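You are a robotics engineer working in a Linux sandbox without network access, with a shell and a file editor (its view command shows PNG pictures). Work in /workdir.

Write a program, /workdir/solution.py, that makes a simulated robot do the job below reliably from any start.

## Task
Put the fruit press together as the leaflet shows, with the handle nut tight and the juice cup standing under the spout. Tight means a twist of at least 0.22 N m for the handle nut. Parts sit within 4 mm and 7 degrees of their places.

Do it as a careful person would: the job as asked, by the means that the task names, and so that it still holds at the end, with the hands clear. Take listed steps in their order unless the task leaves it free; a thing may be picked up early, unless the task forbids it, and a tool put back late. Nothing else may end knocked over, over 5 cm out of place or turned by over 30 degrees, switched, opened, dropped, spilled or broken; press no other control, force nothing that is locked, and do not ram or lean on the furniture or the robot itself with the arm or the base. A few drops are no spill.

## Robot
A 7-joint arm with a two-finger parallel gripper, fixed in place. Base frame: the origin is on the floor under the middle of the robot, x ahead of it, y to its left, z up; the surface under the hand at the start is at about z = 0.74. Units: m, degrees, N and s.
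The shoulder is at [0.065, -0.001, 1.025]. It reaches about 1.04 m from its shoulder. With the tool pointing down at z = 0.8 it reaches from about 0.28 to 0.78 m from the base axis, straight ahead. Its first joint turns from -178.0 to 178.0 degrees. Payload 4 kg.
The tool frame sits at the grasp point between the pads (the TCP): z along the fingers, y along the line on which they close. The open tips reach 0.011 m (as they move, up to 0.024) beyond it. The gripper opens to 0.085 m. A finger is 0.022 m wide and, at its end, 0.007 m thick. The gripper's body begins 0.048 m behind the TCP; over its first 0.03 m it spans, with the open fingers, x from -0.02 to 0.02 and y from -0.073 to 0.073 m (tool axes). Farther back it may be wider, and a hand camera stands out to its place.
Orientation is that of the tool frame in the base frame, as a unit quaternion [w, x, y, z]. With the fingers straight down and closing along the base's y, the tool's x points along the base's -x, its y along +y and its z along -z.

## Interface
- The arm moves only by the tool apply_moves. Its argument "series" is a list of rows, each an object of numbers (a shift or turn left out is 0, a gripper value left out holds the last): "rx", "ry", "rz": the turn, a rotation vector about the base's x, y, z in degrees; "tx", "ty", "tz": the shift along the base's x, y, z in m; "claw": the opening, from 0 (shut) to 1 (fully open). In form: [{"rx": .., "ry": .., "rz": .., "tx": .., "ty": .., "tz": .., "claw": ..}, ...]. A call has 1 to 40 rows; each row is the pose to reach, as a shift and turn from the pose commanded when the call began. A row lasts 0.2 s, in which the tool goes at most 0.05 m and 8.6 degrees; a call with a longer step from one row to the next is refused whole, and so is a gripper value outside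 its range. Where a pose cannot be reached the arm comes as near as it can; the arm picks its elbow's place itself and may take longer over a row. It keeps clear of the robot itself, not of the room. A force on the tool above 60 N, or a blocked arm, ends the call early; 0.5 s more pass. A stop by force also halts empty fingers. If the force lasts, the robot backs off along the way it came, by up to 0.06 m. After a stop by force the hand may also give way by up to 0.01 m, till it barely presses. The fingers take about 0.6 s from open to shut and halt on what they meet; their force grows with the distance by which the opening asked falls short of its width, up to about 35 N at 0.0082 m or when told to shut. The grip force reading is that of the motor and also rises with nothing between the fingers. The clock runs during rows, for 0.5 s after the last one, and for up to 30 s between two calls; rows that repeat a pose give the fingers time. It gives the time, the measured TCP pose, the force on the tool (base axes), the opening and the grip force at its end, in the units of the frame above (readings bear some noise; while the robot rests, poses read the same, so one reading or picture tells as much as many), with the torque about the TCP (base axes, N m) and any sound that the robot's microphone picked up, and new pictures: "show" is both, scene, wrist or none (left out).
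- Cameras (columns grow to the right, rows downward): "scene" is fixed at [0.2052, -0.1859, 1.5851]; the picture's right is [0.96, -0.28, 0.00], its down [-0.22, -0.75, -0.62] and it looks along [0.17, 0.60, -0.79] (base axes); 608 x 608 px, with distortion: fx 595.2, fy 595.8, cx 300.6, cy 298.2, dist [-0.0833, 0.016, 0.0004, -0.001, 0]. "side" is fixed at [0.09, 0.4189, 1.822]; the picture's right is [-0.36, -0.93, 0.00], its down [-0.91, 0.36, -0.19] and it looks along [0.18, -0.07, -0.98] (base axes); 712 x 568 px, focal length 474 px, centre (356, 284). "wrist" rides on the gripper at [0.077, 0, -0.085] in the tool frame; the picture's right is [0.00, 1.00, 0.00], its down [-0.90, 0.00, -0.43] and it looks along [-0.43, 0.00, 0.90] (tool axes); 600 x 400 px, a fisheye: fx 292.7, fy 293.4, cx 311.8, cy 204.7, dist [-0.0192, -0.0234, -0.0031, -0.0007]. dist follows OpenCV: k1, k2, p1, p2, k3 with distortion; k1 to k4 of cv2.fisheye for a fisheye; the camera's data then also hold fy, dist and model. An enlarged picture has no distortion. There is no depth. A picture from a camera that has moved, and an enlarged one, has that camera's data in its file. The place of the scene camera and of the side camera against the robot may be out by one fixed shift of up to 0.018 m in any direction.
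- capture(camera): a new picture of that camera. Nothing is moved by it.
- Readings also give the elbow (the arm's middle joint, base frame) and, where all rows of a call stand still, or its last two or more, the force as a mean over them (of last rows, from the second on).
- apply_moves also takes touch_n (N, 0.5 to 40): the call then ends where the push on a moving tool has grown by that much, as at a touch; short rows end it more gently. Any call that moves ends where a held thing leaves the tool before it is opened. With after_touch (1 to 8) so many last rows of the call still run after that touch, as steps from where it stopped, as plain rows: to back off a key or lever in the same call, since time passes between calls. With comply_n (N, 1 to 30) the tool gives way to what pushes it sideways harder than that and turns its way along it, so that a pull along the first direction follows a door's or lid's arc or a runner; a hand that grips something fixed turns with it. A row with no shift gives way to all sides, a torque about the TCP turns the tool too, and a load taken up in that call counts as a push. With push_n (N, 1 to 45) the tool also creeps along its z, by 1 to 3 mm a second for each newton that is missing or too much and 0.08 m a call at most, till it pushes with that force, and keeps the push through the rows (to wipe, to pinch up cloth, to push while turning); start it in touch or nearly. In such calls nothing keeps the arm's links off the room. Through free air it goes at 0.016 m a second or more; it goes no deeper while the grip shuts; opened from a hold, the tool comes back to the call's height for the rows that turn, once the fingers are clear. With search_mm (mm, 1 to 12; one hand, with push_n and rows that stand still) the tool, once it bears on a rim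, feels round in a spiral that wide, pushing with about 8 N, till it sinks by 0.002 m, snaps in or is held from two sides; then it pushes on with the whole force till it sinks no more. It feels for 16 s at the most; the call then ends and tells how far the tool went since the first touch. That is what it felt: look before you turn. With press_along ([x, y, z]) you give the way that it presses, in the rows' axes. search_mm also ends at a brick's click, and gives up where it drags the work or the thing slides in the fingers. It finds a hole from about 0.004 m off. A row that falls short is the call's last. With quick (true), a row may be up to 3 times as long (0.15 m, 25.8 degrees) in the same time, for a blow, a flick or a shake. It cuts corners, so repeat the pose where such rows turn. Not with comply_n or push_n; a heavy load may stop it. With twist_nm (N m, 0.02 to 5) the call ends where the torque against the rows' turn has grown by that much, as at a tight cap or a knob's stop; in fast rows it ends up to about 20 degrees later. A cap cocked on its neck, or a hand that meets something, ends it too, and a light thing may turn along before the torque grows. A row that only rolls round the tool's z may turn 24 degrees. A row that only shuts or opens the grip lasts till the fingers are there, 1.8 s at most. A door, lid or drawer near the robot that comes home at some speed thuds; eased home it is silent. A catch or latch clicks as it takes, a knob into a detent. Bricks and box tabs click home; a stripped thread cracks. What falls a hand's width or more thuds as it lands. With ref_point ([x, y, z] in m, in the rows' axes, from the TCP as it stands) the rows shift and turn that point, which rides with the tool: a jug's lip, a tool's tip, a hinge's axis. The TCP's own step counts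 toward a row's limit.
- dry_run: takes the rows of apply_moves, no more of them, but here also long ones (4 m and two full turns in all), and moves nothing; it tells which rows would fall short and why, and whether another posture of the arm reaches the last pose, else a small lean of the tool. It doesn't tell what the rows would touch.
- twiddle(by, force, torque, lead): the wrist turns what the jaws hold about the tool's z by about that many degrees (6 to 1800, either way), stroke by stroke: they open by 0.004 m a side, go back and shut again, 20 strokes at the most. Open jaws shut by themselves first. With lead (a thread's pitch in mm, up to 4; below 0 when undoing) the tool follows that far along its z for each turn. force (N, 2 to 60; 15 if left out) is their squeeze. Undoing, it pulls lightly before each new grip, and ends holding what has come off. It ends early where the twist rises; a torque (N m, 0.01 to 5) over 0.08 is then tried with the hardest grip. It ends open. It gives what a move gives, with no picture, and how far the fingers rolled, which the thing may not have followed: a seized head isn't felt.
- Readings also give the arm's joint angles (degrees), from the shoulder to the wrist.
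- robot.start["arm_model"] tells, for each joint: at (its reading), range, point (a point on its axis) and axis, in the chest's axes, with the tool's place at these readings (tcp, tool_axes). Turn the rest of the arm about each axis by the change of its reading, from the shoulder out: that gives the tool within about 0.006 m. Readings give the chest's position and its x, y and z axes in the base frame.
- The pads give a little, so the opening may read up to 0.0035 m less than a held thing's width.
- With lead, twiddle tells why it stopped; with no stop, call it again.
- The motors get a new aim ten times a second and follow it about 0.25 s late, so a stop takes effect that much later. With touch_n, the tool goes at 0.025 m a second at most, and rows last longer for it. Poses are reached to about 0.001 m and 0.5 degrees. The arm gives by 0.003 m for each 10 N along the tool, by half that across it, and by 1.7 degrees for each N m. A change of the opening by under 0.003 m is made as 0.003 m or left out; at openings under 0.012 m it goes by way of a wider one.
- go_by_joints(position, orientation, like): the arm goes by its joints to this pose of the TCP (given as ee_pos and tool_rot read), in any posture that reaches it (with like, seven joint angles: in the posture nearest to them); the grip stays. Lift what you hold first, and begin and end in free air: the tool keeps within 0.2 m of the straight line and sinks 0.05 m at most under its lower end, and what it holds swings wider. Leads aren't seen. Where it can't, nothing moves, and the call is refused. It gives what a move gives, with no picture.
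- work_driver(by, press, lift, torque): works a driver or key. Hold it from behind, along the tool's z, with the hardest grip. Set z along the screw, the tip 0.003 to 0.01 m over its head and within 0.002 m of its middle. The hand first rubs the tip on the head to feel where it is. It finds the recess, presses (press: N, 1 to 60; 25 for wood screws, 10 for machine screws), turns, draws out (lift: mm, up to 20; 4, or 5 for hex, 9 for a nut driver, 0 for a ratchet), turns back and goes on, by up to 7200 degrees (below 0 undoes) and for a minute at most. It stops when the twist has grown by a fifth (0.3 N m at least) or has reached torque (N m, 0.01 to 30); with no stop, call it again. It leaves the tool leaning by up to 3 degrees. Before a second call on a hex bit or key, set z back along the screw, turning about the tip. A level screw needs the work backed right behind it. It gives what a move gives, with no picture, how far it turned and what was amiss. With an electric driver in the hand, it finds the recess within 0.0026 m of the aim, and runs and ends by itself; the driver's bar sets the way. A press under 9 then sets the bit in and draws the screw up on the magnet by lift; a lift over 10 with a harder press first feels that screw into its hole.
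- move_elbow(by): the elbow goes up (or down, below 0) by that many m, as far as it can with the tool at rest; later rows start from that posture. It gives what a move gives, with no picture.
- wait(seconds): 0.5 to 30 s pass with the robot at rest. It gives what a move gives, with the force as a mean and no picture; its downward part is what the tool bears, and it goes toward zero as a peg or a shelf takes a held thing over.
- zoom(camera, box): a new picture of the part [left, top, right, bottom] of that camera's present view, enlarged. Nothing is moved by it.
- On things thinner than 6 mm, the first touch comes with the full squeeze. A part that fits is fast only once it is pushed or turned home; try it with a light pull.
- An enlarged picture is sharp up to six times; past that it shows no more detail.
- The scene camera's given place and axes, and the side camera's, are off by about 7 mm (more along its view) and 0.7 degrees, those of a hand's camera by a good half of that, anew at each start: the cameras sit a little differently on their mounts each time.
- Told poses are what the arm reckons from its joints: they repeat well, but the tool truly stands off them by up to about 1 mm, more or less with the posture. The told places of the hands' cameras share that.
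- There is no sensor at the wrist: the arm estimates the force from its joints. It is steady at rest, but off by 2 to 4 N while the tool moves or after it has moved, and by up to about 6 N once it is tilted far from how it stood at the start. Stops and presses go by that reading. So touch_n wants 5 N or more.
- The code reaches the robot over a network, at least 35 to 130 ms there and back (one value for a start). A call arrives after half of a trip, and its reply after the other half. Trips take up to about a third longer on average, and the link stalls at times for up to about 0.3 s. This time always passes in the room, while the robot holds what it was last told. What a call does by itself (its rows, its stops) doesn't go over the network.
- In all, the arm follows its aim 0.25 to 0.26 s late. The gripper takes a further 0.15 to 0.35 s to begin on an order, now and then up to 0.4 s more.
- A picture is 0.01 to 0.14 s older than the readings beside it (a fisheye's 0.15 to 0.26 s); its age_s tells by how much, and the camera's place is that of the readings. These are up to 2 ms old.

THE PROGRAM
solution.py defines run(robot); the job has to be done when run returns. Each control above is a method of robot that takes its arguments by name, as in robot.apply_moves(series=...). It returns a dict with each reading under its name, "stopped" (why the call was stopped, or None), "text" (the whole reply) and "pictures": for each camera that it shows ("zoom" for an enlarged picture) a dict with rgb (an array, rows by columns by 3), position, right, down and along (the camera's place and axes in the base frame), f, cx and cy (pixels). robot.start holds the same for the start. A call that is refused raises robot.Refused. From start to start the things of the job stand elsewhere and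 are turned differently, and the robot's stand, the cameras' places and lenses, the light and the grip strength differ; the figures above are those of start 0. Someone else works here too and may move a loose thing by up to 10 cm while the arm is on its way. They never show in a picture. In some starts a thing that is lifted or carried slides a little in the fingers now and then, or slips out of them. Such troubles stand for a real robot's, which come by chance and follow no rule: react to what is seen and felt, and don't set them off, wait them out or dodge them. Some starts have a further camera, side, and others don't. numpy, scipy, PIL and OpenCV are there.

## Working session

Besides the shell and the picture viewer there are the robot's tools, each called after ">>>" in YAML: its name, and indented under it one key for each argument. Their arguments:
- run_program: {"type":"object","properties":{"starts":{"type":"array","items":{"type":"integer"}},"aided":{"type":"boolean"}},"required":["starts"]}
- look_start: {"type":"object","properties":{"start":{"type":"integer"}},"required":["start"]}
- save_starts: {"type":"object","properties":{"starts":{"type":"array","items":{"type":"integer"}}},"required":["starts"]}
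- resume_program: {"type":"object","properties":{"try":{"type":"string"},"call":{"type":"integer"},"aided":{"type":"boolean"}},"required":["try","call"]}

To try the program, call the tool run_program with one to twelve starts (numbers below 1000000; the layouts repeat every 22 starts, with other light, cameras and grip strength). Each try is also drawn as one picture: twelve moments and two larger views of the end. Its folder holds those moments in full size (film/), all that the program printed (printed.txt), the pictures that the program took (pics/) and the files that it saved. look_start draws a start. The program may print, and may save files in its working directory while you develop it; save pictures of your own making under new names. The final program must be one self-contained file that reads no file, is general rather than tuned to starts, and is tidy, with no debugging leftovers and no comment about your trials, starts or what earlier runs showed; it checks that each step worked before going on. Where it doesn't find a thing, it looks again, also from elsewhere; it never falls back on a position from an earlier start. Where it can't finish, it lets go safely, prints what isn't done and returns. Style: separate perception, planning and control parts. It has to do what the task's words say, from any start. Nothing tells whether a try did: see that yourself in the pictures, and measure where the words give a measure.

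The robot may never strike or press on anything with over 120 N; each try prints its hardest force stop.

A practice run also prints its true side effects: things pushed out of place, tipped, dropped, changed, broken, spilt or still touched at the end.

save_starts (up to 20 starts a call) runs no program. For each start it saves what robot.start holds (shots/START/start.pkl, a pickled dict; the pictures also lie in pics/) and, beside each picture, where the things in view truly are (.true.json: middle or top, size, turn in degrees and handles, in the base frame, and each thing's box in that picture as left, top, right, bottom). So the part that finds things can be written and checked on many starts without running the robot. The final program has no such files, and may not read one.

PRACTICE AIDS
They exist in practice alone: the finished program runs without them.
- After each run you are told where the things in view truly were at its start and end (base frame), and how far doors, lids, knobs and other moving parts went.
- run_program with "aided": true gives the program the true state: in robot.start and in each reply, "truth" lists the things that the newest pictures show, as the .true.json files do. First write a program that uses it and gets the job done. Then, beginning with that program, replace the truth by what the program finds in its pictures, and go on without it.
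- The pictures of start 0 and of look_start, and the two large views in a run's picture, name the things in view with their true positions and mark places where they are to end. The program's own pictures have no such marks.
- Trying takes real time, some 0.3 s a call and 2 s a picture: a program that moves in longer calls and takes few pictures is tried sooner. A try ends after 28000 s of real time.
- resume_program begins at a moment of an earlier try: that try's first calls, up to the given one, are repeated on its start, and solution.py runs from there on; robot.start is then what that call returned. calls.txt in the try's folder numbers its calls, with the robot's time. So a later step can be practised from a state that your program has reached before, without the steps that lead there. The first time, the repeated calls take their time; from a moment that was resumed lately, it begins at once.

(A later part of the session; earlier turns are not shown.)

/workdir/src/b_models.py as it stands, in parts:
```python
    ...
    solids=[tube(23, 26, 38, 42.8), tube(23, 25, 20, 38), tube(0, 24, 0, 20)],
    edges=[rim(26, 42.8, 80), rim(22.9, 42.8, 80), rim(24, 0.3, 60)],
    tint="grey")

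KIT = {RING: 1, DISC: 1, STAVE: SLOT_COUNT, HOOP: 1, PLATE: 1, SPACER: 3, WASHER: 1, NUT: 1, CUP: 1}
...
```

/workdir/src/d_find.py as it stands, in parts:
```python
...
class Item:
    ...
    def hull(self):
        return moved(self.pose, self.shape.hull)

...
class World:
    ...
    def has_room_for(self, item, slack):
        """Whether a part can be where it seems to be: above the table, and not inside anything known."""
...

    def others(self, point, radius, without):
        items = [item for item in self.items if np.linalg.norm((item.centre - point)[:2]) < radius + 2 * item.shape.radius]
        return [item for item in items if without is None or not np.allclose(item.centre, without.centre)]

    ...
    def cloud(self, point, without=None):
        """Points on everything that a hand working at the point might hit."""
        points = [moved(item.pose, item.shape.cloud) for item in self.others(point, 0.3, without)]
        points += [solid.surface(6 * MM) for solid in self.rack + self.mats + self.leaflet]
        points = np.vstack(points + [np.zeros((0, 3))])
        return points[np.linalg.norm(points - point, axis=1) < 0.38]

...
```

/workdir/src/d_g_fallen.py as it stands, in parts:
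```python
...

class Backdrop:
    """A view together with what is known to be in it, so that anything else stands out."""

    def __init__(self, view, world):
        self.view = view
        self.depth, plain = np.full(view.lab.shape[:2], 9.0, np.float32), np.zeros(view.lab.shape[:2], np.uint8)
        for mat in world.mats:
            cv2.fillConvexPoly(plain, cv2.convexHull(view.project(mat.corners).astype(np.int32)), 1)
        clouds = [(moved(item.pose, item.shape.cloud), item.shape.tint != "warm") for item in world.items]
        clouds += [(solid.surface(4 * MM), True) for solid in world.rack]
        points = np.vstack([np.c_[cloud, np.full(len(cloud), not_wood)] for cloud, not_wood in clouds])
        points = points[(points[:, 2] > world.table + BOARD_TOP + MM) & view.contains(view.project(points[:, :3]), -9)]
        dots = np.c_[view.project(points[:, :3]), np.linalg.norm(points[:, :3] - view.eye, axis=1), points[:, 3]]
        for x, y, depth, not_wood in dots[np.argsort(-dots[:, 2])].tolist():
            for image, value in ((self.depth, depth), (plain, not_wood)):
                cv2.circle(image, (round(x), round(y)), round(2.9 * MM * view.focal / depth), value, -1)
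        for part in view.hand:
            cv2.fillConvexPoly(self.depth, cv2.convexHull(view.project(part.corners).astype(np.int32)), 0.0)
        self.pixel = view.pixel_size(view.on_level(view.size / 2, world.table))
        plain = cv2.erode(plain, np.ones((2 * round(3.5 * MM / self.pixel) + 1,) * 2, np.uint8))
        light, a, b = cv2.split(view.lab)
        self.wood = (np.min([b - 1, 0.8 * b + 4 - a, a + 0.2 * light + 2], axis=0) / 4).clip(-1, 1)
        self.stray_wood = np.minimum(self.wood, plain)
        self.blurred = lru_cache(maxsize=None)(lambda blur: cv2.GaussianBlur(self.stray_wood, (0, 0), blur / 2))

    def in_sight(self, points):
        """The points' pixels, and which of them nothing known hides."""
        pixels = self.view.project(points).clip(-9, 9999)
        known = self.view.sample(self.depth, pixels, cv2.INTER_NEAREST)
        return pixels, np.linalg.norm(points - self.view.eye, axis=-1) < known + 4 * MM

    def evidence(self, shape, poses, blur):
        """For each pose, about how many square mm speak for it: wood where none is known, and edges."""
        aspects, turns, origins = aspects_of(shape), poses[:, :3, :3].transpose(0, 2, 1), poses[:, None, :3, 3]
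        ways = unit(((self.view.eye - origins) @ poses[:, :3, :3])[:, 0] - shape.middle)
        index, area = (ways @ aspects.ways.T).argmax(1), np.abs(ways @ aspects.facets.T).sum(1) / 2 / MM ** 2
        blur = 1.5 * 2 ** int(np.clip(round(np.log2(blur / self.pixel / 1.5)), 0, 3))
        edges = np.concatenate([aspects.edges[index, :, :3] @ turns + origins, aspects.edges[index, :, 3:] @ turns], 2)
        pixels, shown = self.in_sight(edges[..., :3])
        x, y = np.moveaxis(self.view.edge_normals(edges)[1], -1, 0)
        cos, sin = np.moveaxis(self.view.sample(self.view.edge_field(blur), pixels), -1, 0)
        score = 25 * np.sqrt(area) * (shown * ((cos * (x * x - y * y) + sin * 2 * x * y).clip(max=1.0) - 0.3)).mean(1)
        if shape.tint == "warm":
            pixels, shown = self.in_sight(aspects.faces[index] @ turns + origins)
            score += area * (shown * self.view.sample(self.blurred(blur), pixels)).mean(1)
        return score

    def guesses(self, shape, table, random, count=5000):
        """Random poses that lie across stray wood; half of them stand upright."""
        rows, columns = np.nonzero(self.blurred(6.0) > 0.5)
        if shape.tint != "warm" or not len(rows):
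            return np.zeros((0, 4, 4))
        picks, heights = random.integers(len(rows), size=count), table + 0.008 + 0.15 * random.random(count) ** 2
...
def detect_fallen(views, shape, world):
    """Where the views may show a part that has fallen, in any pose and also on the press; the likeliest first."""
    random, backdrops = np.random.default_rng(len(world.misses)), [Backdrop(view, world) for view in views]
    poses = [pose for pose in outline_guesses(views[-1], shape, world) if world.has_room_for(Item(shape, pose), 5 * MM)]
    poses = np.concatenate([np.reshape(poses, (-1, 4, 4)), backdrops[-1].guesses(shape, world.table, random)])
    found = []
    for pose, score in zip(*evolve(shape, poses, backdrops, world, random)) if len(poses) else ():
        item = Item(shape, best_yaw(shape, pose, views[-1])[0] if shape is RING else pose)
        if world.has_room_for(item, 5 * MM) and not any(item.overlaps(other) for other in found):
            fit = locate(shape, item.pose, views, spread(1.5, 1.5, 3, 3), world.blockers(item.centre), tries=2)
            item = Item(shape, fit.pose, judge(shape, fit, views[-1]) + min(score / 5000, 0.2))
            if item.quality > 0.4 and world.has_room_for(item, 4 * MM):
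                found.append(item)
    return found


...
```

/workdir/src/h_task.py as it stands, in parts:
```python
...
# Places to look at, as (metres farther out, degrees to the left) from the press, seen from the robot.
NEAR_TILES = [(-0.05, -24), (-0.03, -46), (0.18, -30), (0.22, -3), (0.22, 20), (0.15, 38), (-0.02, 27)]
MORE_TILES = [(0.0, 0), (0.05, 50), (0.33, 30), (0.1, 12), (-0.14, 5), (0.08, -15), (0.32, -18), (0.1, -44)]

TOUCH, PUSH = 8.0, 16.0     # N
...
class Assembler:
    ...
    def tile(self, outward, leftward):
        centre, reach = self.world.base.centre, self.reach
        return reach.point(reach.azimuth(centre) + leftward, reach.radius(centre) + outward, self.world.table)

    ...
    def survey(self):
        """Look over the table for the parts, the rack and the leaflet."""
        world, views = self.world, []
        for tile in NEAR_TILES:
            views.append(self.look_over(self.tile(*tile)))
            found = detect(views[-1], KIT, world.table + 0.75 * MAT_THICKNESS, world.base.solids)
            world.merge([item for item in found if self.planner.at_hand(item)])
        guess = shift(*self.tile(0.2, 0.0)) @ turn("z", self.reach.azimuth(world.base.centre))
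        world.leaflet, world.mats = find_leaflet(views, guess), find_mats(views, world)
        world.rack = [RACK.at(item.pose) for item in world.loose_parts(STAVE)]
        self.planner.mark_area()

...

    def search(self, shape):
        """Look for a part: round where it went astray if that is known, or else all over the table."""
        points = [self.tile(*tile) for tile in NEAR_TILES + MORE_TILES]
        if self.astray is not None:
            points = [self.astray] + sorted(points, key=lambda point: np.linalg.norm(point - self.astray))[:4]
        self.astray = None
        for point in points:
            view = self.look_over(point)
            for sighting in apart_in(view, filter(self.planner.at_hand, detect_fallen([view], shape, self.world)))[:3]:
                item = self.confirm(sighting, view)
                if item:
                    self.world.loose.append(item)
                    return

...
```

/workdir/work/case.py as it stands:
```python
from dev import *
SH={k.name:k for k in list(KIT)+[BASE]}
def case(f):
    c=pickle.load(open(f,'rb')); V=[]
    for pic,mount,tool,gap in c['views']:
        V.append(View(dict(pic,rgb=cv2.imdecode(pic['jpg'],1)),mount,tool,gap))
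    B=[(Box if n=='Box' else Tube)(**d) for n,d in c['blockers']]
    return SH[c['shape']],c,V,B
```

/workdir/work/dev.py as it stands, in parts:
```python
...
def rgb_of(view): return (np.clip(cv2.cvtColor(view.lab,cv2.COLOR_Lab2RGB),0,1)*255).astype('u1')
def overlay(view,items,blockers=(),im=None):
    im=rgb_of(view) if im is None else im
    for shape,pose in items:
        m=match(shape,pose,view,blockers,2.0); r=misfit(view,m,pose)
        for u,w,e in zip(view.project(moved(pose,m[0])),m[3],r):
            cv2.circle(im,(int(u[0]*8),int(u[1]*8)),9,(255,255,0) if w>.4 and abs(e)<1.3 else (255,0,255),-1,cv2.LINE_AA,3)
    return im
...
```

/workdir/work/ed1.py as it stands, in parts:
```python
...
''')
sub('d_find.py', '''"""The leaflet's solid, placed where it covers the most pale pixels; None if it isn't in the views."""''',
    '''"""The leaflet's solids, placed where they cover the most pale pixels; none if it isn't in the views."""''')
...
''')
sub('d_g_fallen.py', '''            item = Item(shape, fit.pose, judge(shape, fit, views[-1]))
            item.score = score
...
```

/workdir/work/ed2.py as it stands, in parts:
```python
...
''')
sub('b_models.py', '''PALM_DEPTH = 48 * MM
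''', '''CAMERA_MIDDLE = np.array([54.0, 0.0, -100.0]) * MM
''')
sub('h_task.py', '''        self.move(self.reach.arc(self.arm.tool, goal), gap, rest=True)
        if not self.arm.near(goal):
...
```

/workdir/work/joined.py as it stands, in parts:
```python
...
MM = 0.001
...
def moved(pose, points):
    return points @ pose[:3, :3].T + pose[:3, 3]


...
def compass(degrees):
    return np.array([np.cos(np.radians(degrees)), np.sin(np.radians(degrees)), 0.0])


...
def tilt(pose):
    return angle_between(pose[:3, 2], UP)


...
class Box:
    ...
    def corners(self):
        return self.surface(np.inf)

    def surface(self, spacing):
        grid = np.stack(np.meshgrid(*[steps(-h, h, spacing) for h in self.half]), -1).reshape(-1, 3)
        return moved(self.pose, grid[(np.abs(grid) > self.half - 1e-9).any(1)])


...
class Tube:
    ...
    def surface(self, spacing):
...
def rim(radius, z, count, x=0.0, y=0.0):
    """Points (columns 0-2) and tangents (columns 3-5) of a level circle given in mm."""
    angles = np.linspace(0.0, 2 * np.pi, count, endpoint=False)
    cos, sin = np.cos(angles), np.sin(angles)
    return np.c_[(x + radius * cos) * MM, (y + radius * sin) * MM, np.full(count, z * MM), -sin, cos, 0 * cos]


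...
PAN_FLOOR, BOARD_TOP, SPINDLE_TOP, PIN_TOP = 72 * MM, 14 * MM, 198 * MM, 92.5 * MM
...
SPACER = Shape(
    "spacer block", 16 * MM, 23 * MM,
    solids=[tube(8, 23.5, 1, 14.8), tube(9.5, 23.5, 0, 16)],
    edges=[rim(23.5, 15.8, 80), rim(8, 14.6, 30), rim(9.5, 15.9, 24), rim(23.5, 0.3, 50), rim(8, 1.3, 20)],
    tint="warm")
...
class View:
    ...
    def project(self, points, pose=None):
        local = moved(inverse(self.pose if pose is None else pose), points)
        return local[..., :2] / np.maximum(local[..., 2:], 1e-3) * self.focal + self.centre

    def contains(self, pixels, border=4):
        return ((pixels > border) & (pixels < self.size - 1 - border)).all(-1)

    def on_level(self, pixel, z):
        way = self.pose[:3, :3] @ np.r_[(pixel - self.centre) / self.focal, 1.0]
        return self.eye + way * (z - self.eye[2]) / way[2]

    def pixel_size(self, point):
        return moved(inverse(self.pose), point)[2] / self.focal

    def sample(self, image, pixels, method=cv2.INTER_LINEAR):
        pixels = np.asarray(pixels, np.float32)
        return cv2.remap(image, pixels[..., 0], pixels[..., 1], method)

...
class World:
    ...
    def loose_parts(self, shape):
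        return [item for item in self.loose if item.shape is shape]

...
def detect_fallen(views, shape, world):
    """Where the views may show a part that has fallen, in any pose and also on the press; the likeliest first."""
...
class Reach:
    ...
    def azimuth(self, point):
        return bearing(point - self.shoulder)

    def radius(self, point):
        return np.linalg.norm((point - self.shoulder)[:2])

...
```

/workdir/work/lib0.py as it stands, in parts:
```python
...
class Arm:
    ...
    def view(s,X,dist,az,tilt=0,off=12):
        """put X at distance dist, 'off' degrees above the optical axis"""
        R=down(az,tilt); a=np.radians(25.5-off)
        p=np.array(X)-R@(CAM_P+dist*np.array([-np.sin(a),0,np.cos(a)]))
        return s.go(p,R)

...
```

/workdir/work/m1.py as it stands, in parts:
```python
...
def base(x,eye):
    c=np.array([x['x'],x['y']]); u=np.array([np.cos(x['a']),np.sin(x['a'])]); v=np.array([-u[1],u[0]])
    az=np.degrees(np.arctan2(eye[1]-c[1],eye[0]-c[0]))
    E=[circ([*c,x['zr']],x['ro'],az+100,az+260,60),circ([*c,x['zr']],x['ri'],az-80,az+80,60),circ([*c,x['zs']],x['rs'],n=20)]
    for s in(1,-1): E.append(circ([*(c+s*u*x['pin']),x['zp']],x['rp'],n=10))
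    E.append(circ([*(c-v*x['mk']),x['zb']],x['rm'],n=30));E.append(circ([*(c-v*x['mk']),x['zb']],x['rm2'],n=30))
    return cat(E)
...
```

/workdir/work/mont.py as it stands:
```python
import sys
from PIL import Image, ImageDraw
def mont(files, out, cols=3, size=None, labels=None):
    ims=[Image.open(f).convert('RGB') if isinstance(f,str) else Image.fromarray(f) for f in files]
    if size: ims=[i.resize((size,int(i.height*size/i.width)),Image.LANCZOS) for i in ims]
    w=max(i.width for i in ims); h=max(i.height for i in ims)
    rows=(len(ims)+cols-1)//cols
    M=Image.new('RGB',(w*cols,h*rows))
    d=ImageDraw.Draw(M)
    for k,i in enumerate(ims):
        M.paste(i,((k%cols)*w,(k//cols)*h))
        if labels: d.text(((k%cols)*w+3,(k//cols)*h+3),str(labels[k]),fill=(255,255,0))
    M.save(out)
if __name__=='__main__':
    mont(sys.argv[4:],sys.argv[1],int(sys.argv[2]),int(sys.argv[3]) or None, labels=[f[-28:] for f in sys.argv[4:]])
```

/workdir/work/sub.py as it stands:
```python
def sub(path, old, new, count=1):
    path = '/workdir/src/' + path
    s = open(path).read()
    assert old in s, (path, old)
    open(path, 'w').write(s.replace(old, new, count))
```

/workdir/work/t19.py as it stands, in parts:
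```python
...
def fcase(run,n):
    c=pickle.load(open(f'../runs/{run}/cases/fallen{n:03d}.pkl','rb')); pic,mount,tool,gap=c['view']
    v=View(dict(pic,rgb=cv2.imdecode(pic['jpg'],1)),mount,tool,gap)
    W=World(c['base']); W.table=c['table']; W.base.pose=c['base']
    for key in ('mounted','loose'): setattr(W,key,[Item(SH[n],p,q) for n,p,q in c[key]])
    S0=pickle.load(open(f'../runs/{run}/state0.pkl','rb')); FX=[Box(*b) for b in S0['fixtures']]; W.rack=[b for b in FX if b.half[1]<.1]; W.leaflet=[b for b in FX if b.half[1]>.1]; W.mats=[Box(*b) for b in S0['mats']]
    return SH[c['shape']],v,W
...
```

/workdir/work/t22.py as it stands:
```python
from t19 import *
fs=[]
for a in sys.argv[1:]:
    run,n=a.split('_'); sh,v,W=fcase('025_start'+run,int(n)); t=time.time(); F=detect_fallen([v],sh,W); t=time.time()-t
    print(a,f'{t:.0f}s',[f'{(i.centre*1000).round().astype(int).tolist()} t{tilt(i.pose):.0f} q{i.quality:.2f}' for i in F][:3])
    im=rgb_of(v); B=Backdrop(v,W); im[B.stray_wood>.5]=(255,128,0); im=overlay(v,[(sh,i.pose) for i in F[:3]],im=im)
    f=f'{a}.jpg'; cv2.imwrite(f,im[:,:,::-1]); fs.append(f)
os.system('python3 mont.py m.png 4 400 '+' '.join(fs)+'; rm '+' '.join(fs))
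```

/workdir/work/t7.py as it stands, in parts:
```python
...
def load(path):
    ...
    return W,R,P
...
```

View /workdir/work/m.png

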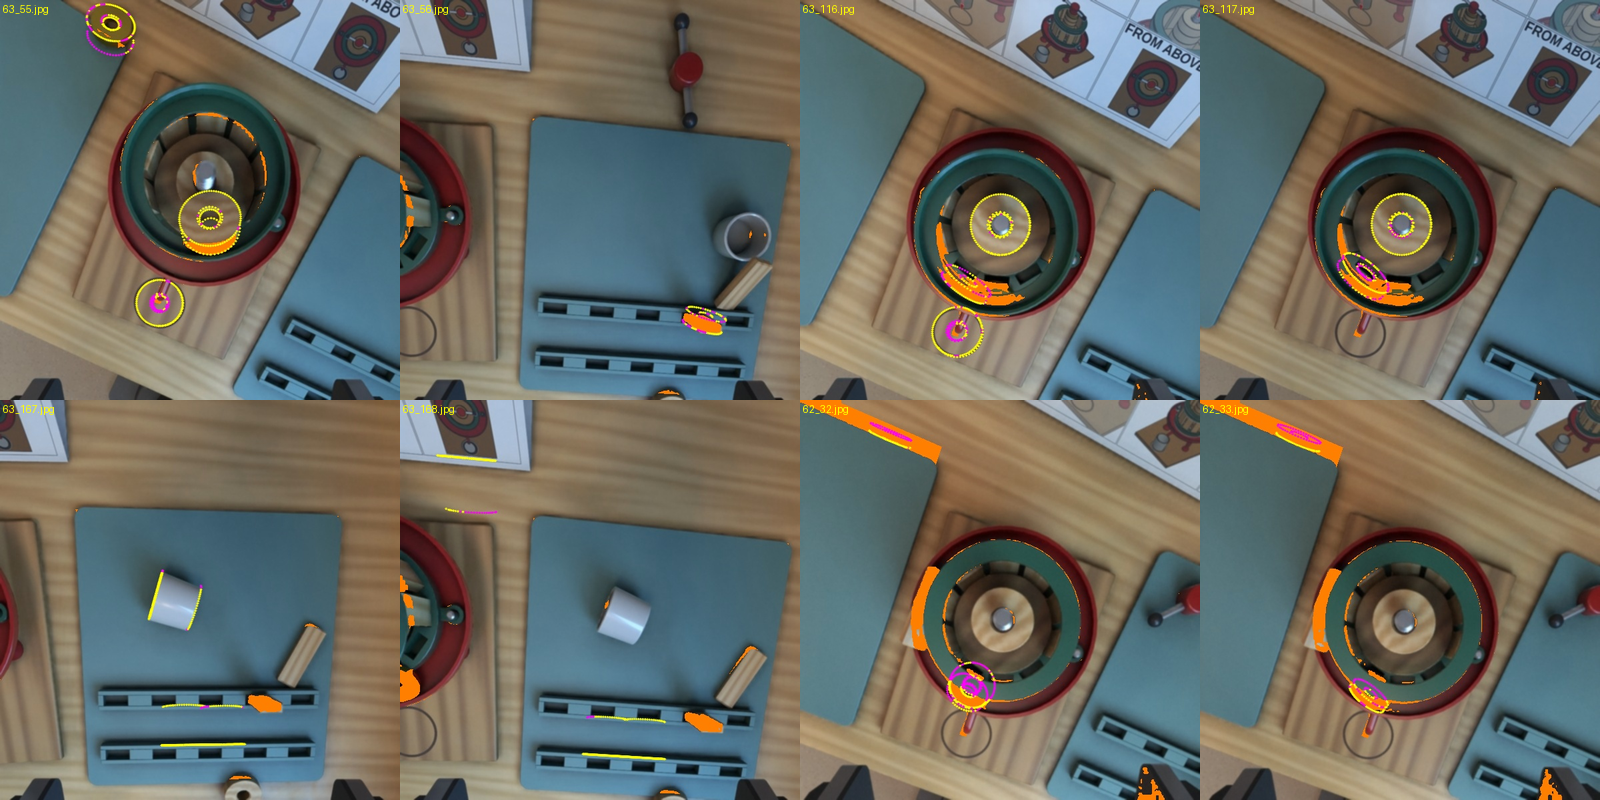

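```bash
cd /workdir/work; python3 - <<'EOF'
from sub import sub
sub('b_models.py','''    edges=[rim(26, 42.8, 80), rim(22.9, 42.8, 80), rim(24, 0.3, 60)],
''','''    edges=[rim(26, 42.8, 80), rim(22.9, 42.8, 80), rim(24, 0.3, 60)],
    rods=[((0, 0, low), (0, 0, low + 10), 24.25 + low / 21, 6) for low in (1, 11, 21, 31)],
''')
EOF
cat > t24.py <<'EOF'
from t19 import *
fs=[]
for n in (167,168,169):
    sh,v,W=fcase('025_start63',n); F=detect_fallen([v],sh,W)
    print([f'{(i.centre*1000).round().astype(int).tolist()} t{tilt(i.pose):.0f} q{i.quality:.2f}' for i in F])
    if F:
        i=F[0]; c=v.project(i.centre).astype(int); im=overlay(v,[(sh,i.pose)]); im=im[max(c[1]-70,0):c[1]+70,max(c[0]-70,0):c[0]+70]
        f=f'o{n}.jpg'; cv2.imwrite(f,cv2.resize(im[:,:,::-1],(420,420))); fs.append(f)
        print(np.median(v.lab[c[1]-15:c[1]+15,c[0]-15:c[0]+15].reshape(-1,3),axis=0))
os.system('python3 mont.py m.png 3 420 '+' '.join(fs)+'; rm '+' '.join(fs))
EOF
python3 t24.py
```

```text
['[439, 571, 792] t113 q0.79', '[429, 361, 774] t86 q0.99', '[483, 560, 768] t82 q0.47', '[325, 141, 765] t7 q0.44']
[32.1411  4.0346  3.5543]
['[423, 595, 780] t112 q0.63', '[429, 361, 779] t91 q0.49', '[167, 422, 793] t53 q0.47']
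[23.8036  4.5785  2.1367]
['[431, 362, 776] t101 q0.62', '[388, 239, 795] t97 q0.62']
[ 71.6167  -1.1958 -10.9739]
```

View /workdir/work/m.png

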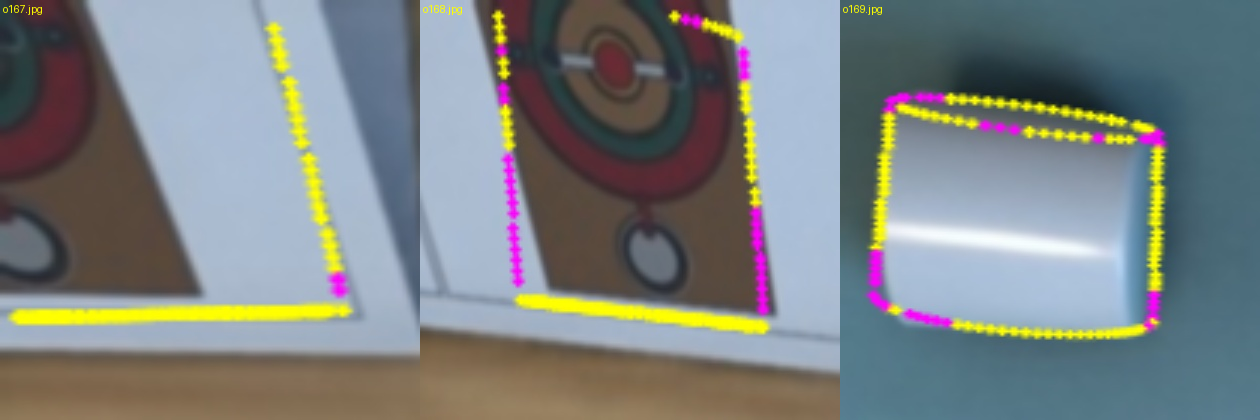

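```bash
cd /workdir/work; python3 - <<'EOF'
from t19 import *
fs=[]
for n in (57,60,61,62,63,64,65,66,67,68,69,70, 121,122,123,124,125,126,127,128):
    sh,v,W=fcase('025_start63',n); f=f'o{n}.jpg'; cv2.imwrite(f,rgb_of(v)[:,:,::-1]); fs.append(f)
os.system('python3 mont.py m.png 5 320 '+' '.join(fs)+'; rm '+' '.join(fs))
EOF
sed -n 706,732p ../runs/025_start63/log.txt | cut -c1-220
```

```text
[2085|c718] DROP spacer block at [0.227, 0.486, 0.995] gap 0.0
[2091|c718]   X move the spacer block slipped out of the hand
[2091|c718]   > search
[2094|c720]   v214 fallen spacer block 5s ['[235.9 484.2 889.1] y59.3 t27.3 q0.79', '[167.5 434.9 843.6] y29.9 t13.6 q0.60', '[167.3 434.5 843.8] y29.7 t15.0 q0.57', '[237.4 490.2 888.0] y-0.3 t8.7 q0.54']
[2101|c722]   v215 reconfirm block [237.2 489.1 892.0] y61.5 t0.0 s0.35/0.35 n153 d[0.7, 1.3, 3.7] r[-0.0, 0.0, 0.0]
[2101|c722]   v215 reconfirm block [235.0 484.1 890.8] y59.2 t27.8 s0.76/0.76 n166 d[-0.8, 0.0, 1.6] r[-0.4, 0.3, -0.1]
[2101|c722]   confirm True [235.0 484.1 890.8] y59.2 t27.8 q0.73
[2105|c724]   v216 rerefit block [236.5 490.7 890.8] y61.4 t0.0 s0.49/0.49 n146 d[0.8, 2.9, 0.9] r[-0.0, -0.0, 0.0]
[2105|c724]   v216 rerefit block [235.2 484.4 891.1] y59.6 t25.5 s0.90/0.90 n134 d[0.2, -0.3, 0.6] r[2.4, -0.3, -0.1]
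[2108|c726]   v217 rerefit block [236.0 489.5 890.6] y61.3 t0.0 s0.34/0.34 n116 d[0.1, 1.7, 0.3] r[-0.0, 0.0, -0.0]
[2108|c726]   v217 rerefit block [234.9 484.2 891.0] y59.6 t25.5 s0.94/0.94 n100 d[-0.4, -0.1, -0.1] r[-0.0, 0.0, -0.0]
[2108|c726]   plan L20+ w47 dep14 d0 c1.3 tw 0.0 q [64, 39, -14, 72, 11, 76, -1]
[2114|c728]   gripped gap 46.8 force 37.1 F[-2.0, -1.8, 2.2]
[2119|c731]   v218 held block [206.8 483.3 969.3] y32.4 t0.8 s0.79/0.79 n152 d[0.0, -0.7, 0.1] r[0.4, 0.1, 0.1]
[2119|c732]   v219 refit_press base [242.2 519.7 741.6] y-42.5 t0.0 s0.55/0.55 n162 d[-0.0, 0.4, 0.6] r[-0.0, -0.0, 0.1]
[2122|c734]   v220 held block [242.7 519.6 948.4] y32.4 t0.2 s0.84/0.84 n152 d[0.0, 0.0, -0.0] r[0.0, -0.1, 0.0]
[2122|c735]   v221 refit_press base [242.2 519.7 741.6] y-43.0 t0.0 s0.67/0.67 n112 d[-0.1, 0.0, 0.7] r[-0.0, -0.0, -0.5]
[2122|c735]     seen e[0.4, -0.4, 66.6] r[0.2, -0.2, 0.5]
[2122|c735]   place L20+ w47 dep14 d0 c1.3 q [72, 24, -6, 93, 17, 47, -40]
[2122|c735]     pre  e[0.4, -0.4, 66.6] r[0.2, -0.2, 0.5]
[2128|c736]     post e[0.6, -0.1, -0.4] r[-0.1, 0.0, 0.0] False
[2128|c736]   lowered True h -0.4 F[-3.7, 0.1, 4.2]
[2134|c740]   v222 inspect block [243.1 518.0 879.8] y31.8 t6.4 s0.88/0.88 n102 d[1.0, -0.0, -2.0] r[-6.3, 0.4, -0.0]
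[2134|c740] RESULT spacer block OK picks 3 time 78
[2134|c740] STEP 13 spacer block
[2134|c740]   > search
[2137|c742]    fallen spacer block 3s []
```

View /workdir/work/m.png

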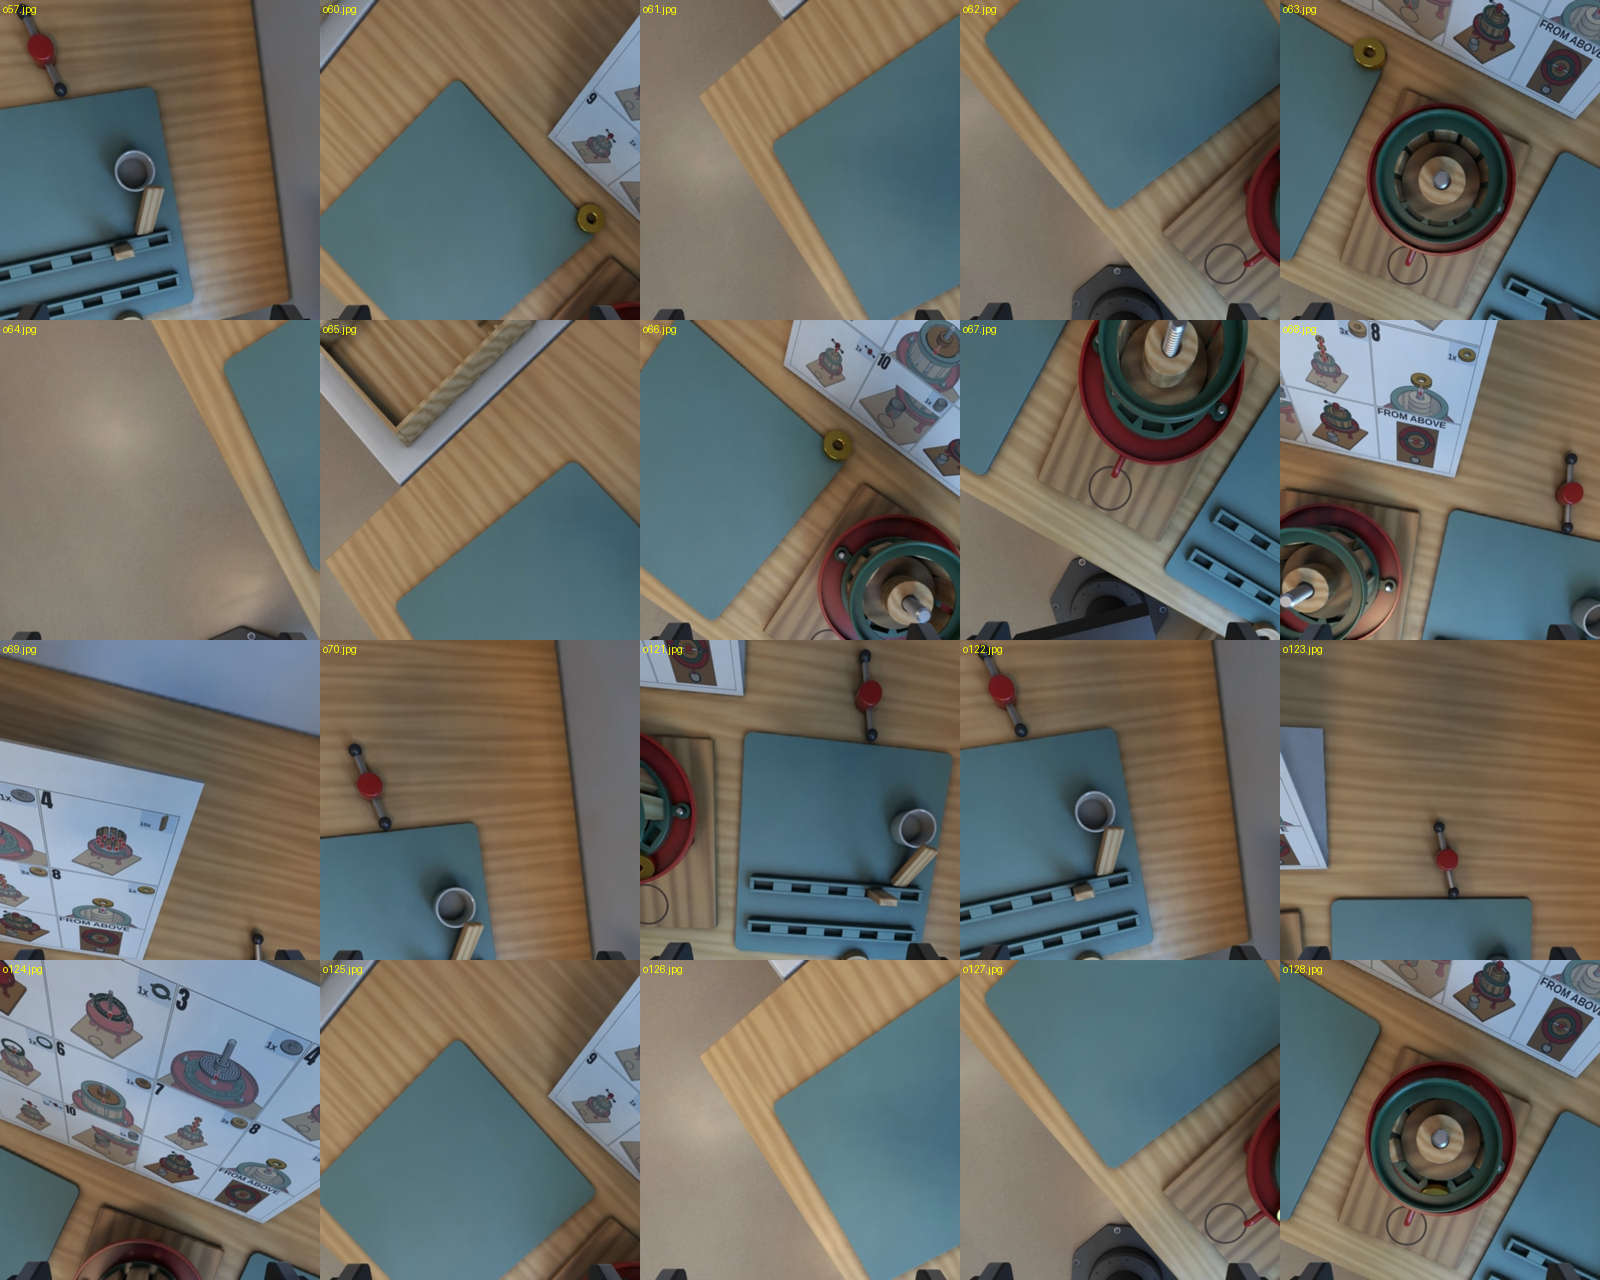

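```bash
cd /workdir; grep -h "survey" runs/02[145]_*/log.txt | sed 's/.*lacking/lacking/' ; grep -n "block" runs/025_start63/log.txt | sed -n 1,12p | cut -c1-200; cd work; python3 - <<'EOF'
from t7 import *
for run in ('025_start63','025_start62','024_start48','024_start52','024_start59','024_start60'):
    W,R,P=load(f'../runs/{run}/state0.pkl'); c=W.base.centre
    pol=lambda p:(round(R.radius(p)-R.radius(c),2),round(R.azimuth(p)-R.azimuth(c)))
    print(run,round(R.radius(c),2),[pol(i.centre) for i in W.loose_parts(SPACER)],[[pol(p) for p in m.corners[::2]] for m in W.mats])
EOF
```

```text
lacking [] 11
lacking [] 11
lacking [] 11
lacking [] 11
lacking [] 11
lacking [] 11
lacking [] 11
lacking [] 11
lacking ['washer'] 11
lacking [] 11
lacking [] 11 [[338.0, 298.0], [214.0, 299.0], [74.0, 298.0]]
lacking ['spacer block'] 11 [[320.0, 300.0], [320.0, 300.0]]
2:[82|c23] survey cup93 disc90 ring89 plate88 hoop86 nut83 block83 washer81 stave80 block80 stave77 stave76 stave74 stave72 stave72 stave68 stave64 stave64 stave58 lacking ['spacer block'] 11 [[320.0,
330:[1369|c411]   ! apply_moves {} contact_force: [-2.5, 1.3, -0.6] | finger_gap: 0.0384 | joint angles: [18.2, 50.2, 5.7, 39.3, -17.4, 106.6, 22.6] | the forearm leant on something, up to 89 N | hard
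331:[1375|c411]   X move the arm stopped in row 10: the arm was blocked; the commanded pose is now the measured one
332:[1375|c412]   ! apply_moves {} contact_force: [-3.3, -0.7, 1.1] | finger_gap: 0.0384 | joint angles: [17.4, 52.4, 5.7, 35.1, -17.4, 109.4, 22.4] | the forearm leant on something, up to 25 N | hard
333:[1378|c412]   X move the arm stopped in row 2: the arm was blocked (forearm on something outside); the commanded pose is now the measured one
334:[1378|c413]   ! apply_moves {} contact_force: [-3.3, -1.3, 0.7] | finger_gap: 0.0384 | joint angles: [17.4, 52.6, 5.6, 34.5, -17.5, 109.6, 22.5] | the forearm leant on something, up to 37 N | hard
335:[1380|c413]   X move the arm stopped in row 2: the arm was blocked; the commanded pose is now the measured one
336:[1380|c414]   ! apply_moves {} contact_force: [-4.0, -0.4, 0.9] | finger_gap: 0.0384 | joint angles: [17.5, 53.5, 5.5, 32.5, -17.5, 110.9, 22.4] | the forearm leant on something, up to 46 N | hard
337:[1382|c414]   X move the arm stopped in row 2: the arm was blocked (forearm on something outside); the commanded pose is now the measured one
338:[1382|c415]   ! apply_moves {} contact_force: [-4.0, 0.0, -0.8] | finger_gap: 0.0384 | joint angles: [17.5, 53.8, 5.5, 31.8, -17.4, 111.2, 22.3] | the forearm leant on something, up to 30 N | hard
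339:[1385|c415]   X move the arm stopped in row 2: the arm was blocked (forearm on something outside); the commanded pose is now the measured one
340:[1385|c416]   ! apply_moves {} contact_force: [-2.5, -0.5, 0.5] | finger_gap: 0.0384 | joint angles: [17.5, 54.2, 5.3, 31.0, -17.5, 111.8, 22.2] | the forearm leant on something, up to 29 N | hard
025_start63 0.55 [(np.float64(-0.02), -27), (np.float64(-0.03), -17)] [[(np.float64(-0.06), 29), (np.float64(0.16), 6), (np.float64(0.21), 41), (np.float64(0.37), 22)], [(np.float64(-0.19), -59), (np.float64(0.1), -43), (np.float64(-0.24), -7), (np.float64(0.08), -16)]]
025_start62 0.52 [(np.float64(-0.03), -20), (np.float64(-0.02), -43), (np.float64(0.03), -33)] [[(np.float64(-0.08), 25), (np.float64(0.2), 5), (np.float64(0.17), 42), (np.float64(0.37), 22)], [(np.float64(-0.05), -52), (np.float64(0.15), -43), (np.float64(-0.1), -13), (np.float64(0.12), -17)], [(np.float64(-0.12), -57), (np.float64(-0.05), -52), (np.float64(-0.17), -10), (np.float64(-0.1), -13)]]
024_start48 0.54 [(np.float64(0.04), -24), (np.float64(-0.12), -42), (np.float64(0.02), -17)] []
024_start52 0.57 [(np.float64(0.01), -25), (np.float64(0.04), -32), (np.float64(-0.23), -20)] []
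024_start59 0.6 [(np.float64(-0.01), -23), (np.float64(0.01), -33), (np.float64(-0.18), -29)] []
024_start60 0.54 [(np.float64(-0.03), -24), (np.float64(0.02), -41), (np.float64(-0.07), -17)] []
```

```bash
cd /workdir/work; cat > ed3.py <<'EOF'
from sub import sub
f='d_g_fallen.py'
sub(f, '''class Backdrop:
    """A view together with what is known to be in it, so that anything else stands out."""

    def __init__(self, view, world):
        self.view = view
        self.depth, plain = np.full(view.lab.shape[:2], 9.0, np.float32), np.zeros(view.lab.shape[:2], np.uint8)
        for mat in world.mats:
            cv2.fillConvexPoly(plain, cv2.convexHull(view.project(mat.corners).astype(np.int32)), 1)
        clouds = [(moved(item.pose, item.shape.cloud), item.shape.tint != "warm") for item in world.items]
        clouds += [(solid.surface(4 * MM), True) for solid in world.rack]
        points = np.vstack([np.c_[cloud, np.full(len(cloud), not_wood)] for cloud, not_wood in clouds])
        points = points[(points[:, 2] > world.table + BOARD_TOP + MM) & view.contains(view.project(points[:, :3]), -9)]
        dots = np.c_[view.project(points[:, :3]), np.linalg.norm(points[:, :3] - view.eye, axis=1), points[:, 3]]
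        for x, y, depth, not_wood in dots[np.argsort(-dots[:, 2])].tolist():
            for image, value in ((self.depth, depth), (plain, not_wood)):
                cv2.circle(image, (round(x), round(y)), round(2.9 * MM * view.focal / depth), value, -1)
        for part in view.hand:
            cv2.fillConvexPoly(self.depth, cv2.convexHull(view.project(part.corners).astype(np.int32)), 0.0)
        self.pixel = view.pixel_size(view.on_level(view.size / 2, world.table))
        plain = cv2.erode(plain, np.ones((2 * round(3.5 * MM / self.pixel) + 1,) * 2, np.uint8))
        light, a, b = cv2.split(view.lab)
        self.wood = (np.min([b - 1, 0.8 * b + 4 - a, a + 0.2 * light + 2], axis=0) / 4).clip(-1, 1)
        self.stray_wood = np.minimum(self.wood, plain)
        self.blurred = lru_cache(maxsize=None)(lambda blur: cv2.GaussianBlur(self.stray_wood, (0, 0), blur / 2))
''', '''def likeness(tint, lab):
    """How plainly each pixel has the tint, in light or in shade: from -1 to 1, and 0 if that tells nothing."""
    light, a, b = cv2.split(lab)
    margins = {"warm": [b - 1, 0.8 * b + 4 - a, a + 0.2 * light + 2], "grey": [4 - b, 8 - a, a + 0.1 * light]}
    return (np.min(margins.get(tint, [0 * light]), axis=0) / 4).clip(-1, 1)


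class Backdrop:
    """A view together with what is known to be in it, so that anything else of a tint stands out."""

    def __init__(self, view, world, tint):
        self.view, self.pixel = view, view.pixel_size(view.on_level(view.size / 2, world.table))
        self.depth = np.full(view.lab.shape[:2], 9.0, np.float32)
        unlike = np.full(view.lab.shape[:2], tint != "warm", np.uint8)      # the table is of wood too
        for mat in world.mats:
            self.fill(unlike, mat, 1)
        clouds = [(moved(item.pose, item.shape.cloud), item.shape.tint != tint) for item in world.items]
        clouds += [(solid.surface(4 * MM), True) for solid in world.rack]
        clouds += [(solid.surface(4 * MM), False) for solid in world.leaflet]
        points = np.vstack([np.c_[cloud, np.full(len(cloud), differs)] for cloud, differs in clouds])
        points = points[(points[:, 2] > world.table + BOARD_TOP + MM) & view.contains(view.project(points[:, :3]), -9)]
        dots = np.c_[view.project(points[:, :3]), np.linalg.norm(points[:, :3] - view.eye, axis=1), points[:, 3]]
        for x, y, depth, differs in dots[np.argsort(-dots[:, 2])].tolist():
            for image, value in ((self.depth, depth), (unlike, differs)):
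                cv2.circle(image, (round(x), round(y)), round(2.9 * MM * view.focal / depth), value, -1)
        for part in view.hand:
            self.fill(self.depth, part, 0.0)
        unlike = cv2.erode(unlike, np.ones((2 * round(3.5 * MM / self.pixel) + 1,) * 2, np.uint8))
        stray = np.minimum(likeness(tint, view.lab), unlike)
        self.stray = lru_cache(maxsize=None)(lambda blur: cv2.GaussianBlur(stray, (0, 0), blur / 2))

    def fill(self, image, solid, value):
        pixels = self.view.project(solid.corners).clip(-9999, 9999).astype(np.int32)
        cv2.fillConvexPoly(image, cv2.convexHull(pixels), value)
''')
sub(f, '''speak for it: wood where none is known, and edges."""''', '''speak for it: its tint where none is known, and edges."""''')
sub(f, '''        score = 25 * np.sqrt(area) * (shown * ((cos * (x * x - y * y) + sin * 2 * x * y).clip(max=1.0) - 0.3)).mean(1)
        if shape.tint == "warm":
            pixels, shown = self.in_sight(aspects.faces[index] @ turns + origins)
            score += area * (shown * self.view.sample(self.blurred(blur), pixels)).mean(1)
        return score

    def guesses(self, shape, table, random, count=5000):
        """Random poses that lie across stray wood; half of them stand upright."""
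        rows, columns = np.nonzero(self.blurred(6.0) > 0.5)
        if shape.tint != "warm" or not len(rows):
''', '''        outline = (shown * ((cos * (x * x - y * y) + sin * 2 * x * y).clip(max=1.0) - 0.3)).mean(1)
        pixels, shown = self.in_sight(aspects.faces[index] @ turns + origins)
        return 25 * np.sqrt(area) * outline + area * (shown * self.view.sample(self.stray(blur), pixels)).mean(1)

    def guesses(self, shape, table, random, count=5000):
        """Random poses that lie across stray patches of the tint; half of them stand upright."""
        rows, columns = np.nonzero(self.stray(6.0) > 0.5)
        if not len(rows):
''')
sub(f, '''    random, backdrops = np.random.default_rng(len(world.misses)), [Backdrop(view, world) for view in views]
''', '''    random, backdrops = np.random.default_rng(len(world.misses)), [Backdrop(view, world, shape.tint) for view in views]
''')
sub(f, "if item.quality > 0.4 and world.has_room_for(item, 4 * MM):", "if item.quality > 0.4 and world.has_room_for(item, 4 * MM) and world.bears(item):")
sub('d_find.py', '''    def others(self, point, radius, without):''', '''    def bears(self, item):
        """Whether there is anything for the part to rest on."""
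        gap = cdist(item.hull, self.cloud(item.centre)).min(initial=item.hull[:, 2].min() - self.table - BOARD_TOP)
        return gap < 14 * MM

    def others(self, point, radius, without):''')
f='h_task.py'
sub(f, '''NEAR_TILES = [(-0.05, -24), (-0.03, -46), (0.18, -30), (0.22, -3), (0.22, 20), (0.15, 38), (-0.02, 27)]
MORE_TILES = [(0.0, 0), (0.05, 50), (0.33, 30), (0.1, 12), (-0.14, 5), (0.08, -15), (0.32, -18), (0.1, -44)]
''', '''TILES = [(-0.05, -24), (-0.19, -33), (-0.03, -46), (0.18, -30), (0.22, -3), (0.22, 20), (0.15, 38), (-0.02, 27)]
''')
sub(f, "for tile in NEAR_TILES:", "for tile in TILES:")
sub(f, '''    def search(self, shape):
        """Look for a part: round where it went astray if that is known, or else all over the table."""
        points = [self.tile(*tile) for tile in NEAR_TILES + MORE_TILES]
        if self.astray is not None:
            points = [self.astray] + sorted(points, key=lambda point: np.linalg.norm(point - self.astray))[:4]
        self.astray = None
''', '''    def search_points(self):
        """Places to look at that cover all sides of the press, the mats and the table round them."""
        points = [self.world.base.centre + 0.12 * compass(side) for side in range(0, 360, 90)]
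        for point in chain((self.tile(*tile) for tile in TILES), *(mat.corners for mat in self.world.mats)):
            if min(np.linalg.norm((point - other)[:2]) for other in points) > 0.09:
                points.append(point)
        return sorted(points, key=self.reach.azimuth)

    def search(self, shape):
        """Look for a part: round where it went astray if that is known, or else all over the table."""
        points = self.search_points()
        if self.astray is not None:
            points = [self.astray] + sorted(points, key=lambda point: np.linalg.norm((point - self.astray)[:2]))[:5]
        self.astray = None
''')
EOF
python3 ed3.py; sed -i 's/B=Backdrop(v,W); im\[B.stray_wood>.5\]/B=Backdrop(v,W,sh.tint); im[B.stray(1.5)>.5]/' t22.py; python3 t22.py 63_167 63_168 63_169 63_170 63_2 62_3 62_42 63_121 63_128 63_55 63_166 62_26 | cut -c1-200
```

```text
63_167 3s ['[429, 361, 774] t94 q0.67', '[359, 105, 787] t117 q0.42']
63_168 4s ['[431, 360, 771] t88 q0.58']
63_169 4s []
63_170 4s ['[428, 361, 770] t94 q0.69']
63_2 4s ['[-9, 550, 760] t0 q1.06', '[21, 347, 767] t7 q0.41']
62_3 5s ['[32, 526, 756] t167 q0.95', '[25, 320, 756] t15 q0.47']
62_42 6s []
63_121 5s ['[426, 201, 764] t112 q0.51']
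63_128 5s ['[198, 487, 893] t96 q0.48', '[242, 519, 924] t5 q0.85', '[177, 447, 881] t7 q0.52']
63_55 6s ['[236, 488, 896] t27 q0.93', '[164, 430, 815] t12 q0.65', '[208, 708, 760] t30 q0.42']
63_166 5s ['[580, 433, 753] t2 q0.79']
62_26 7s ['[126, 574, 762] t7 q0.95', '[174, 494, 915] t85 q0.44']
```

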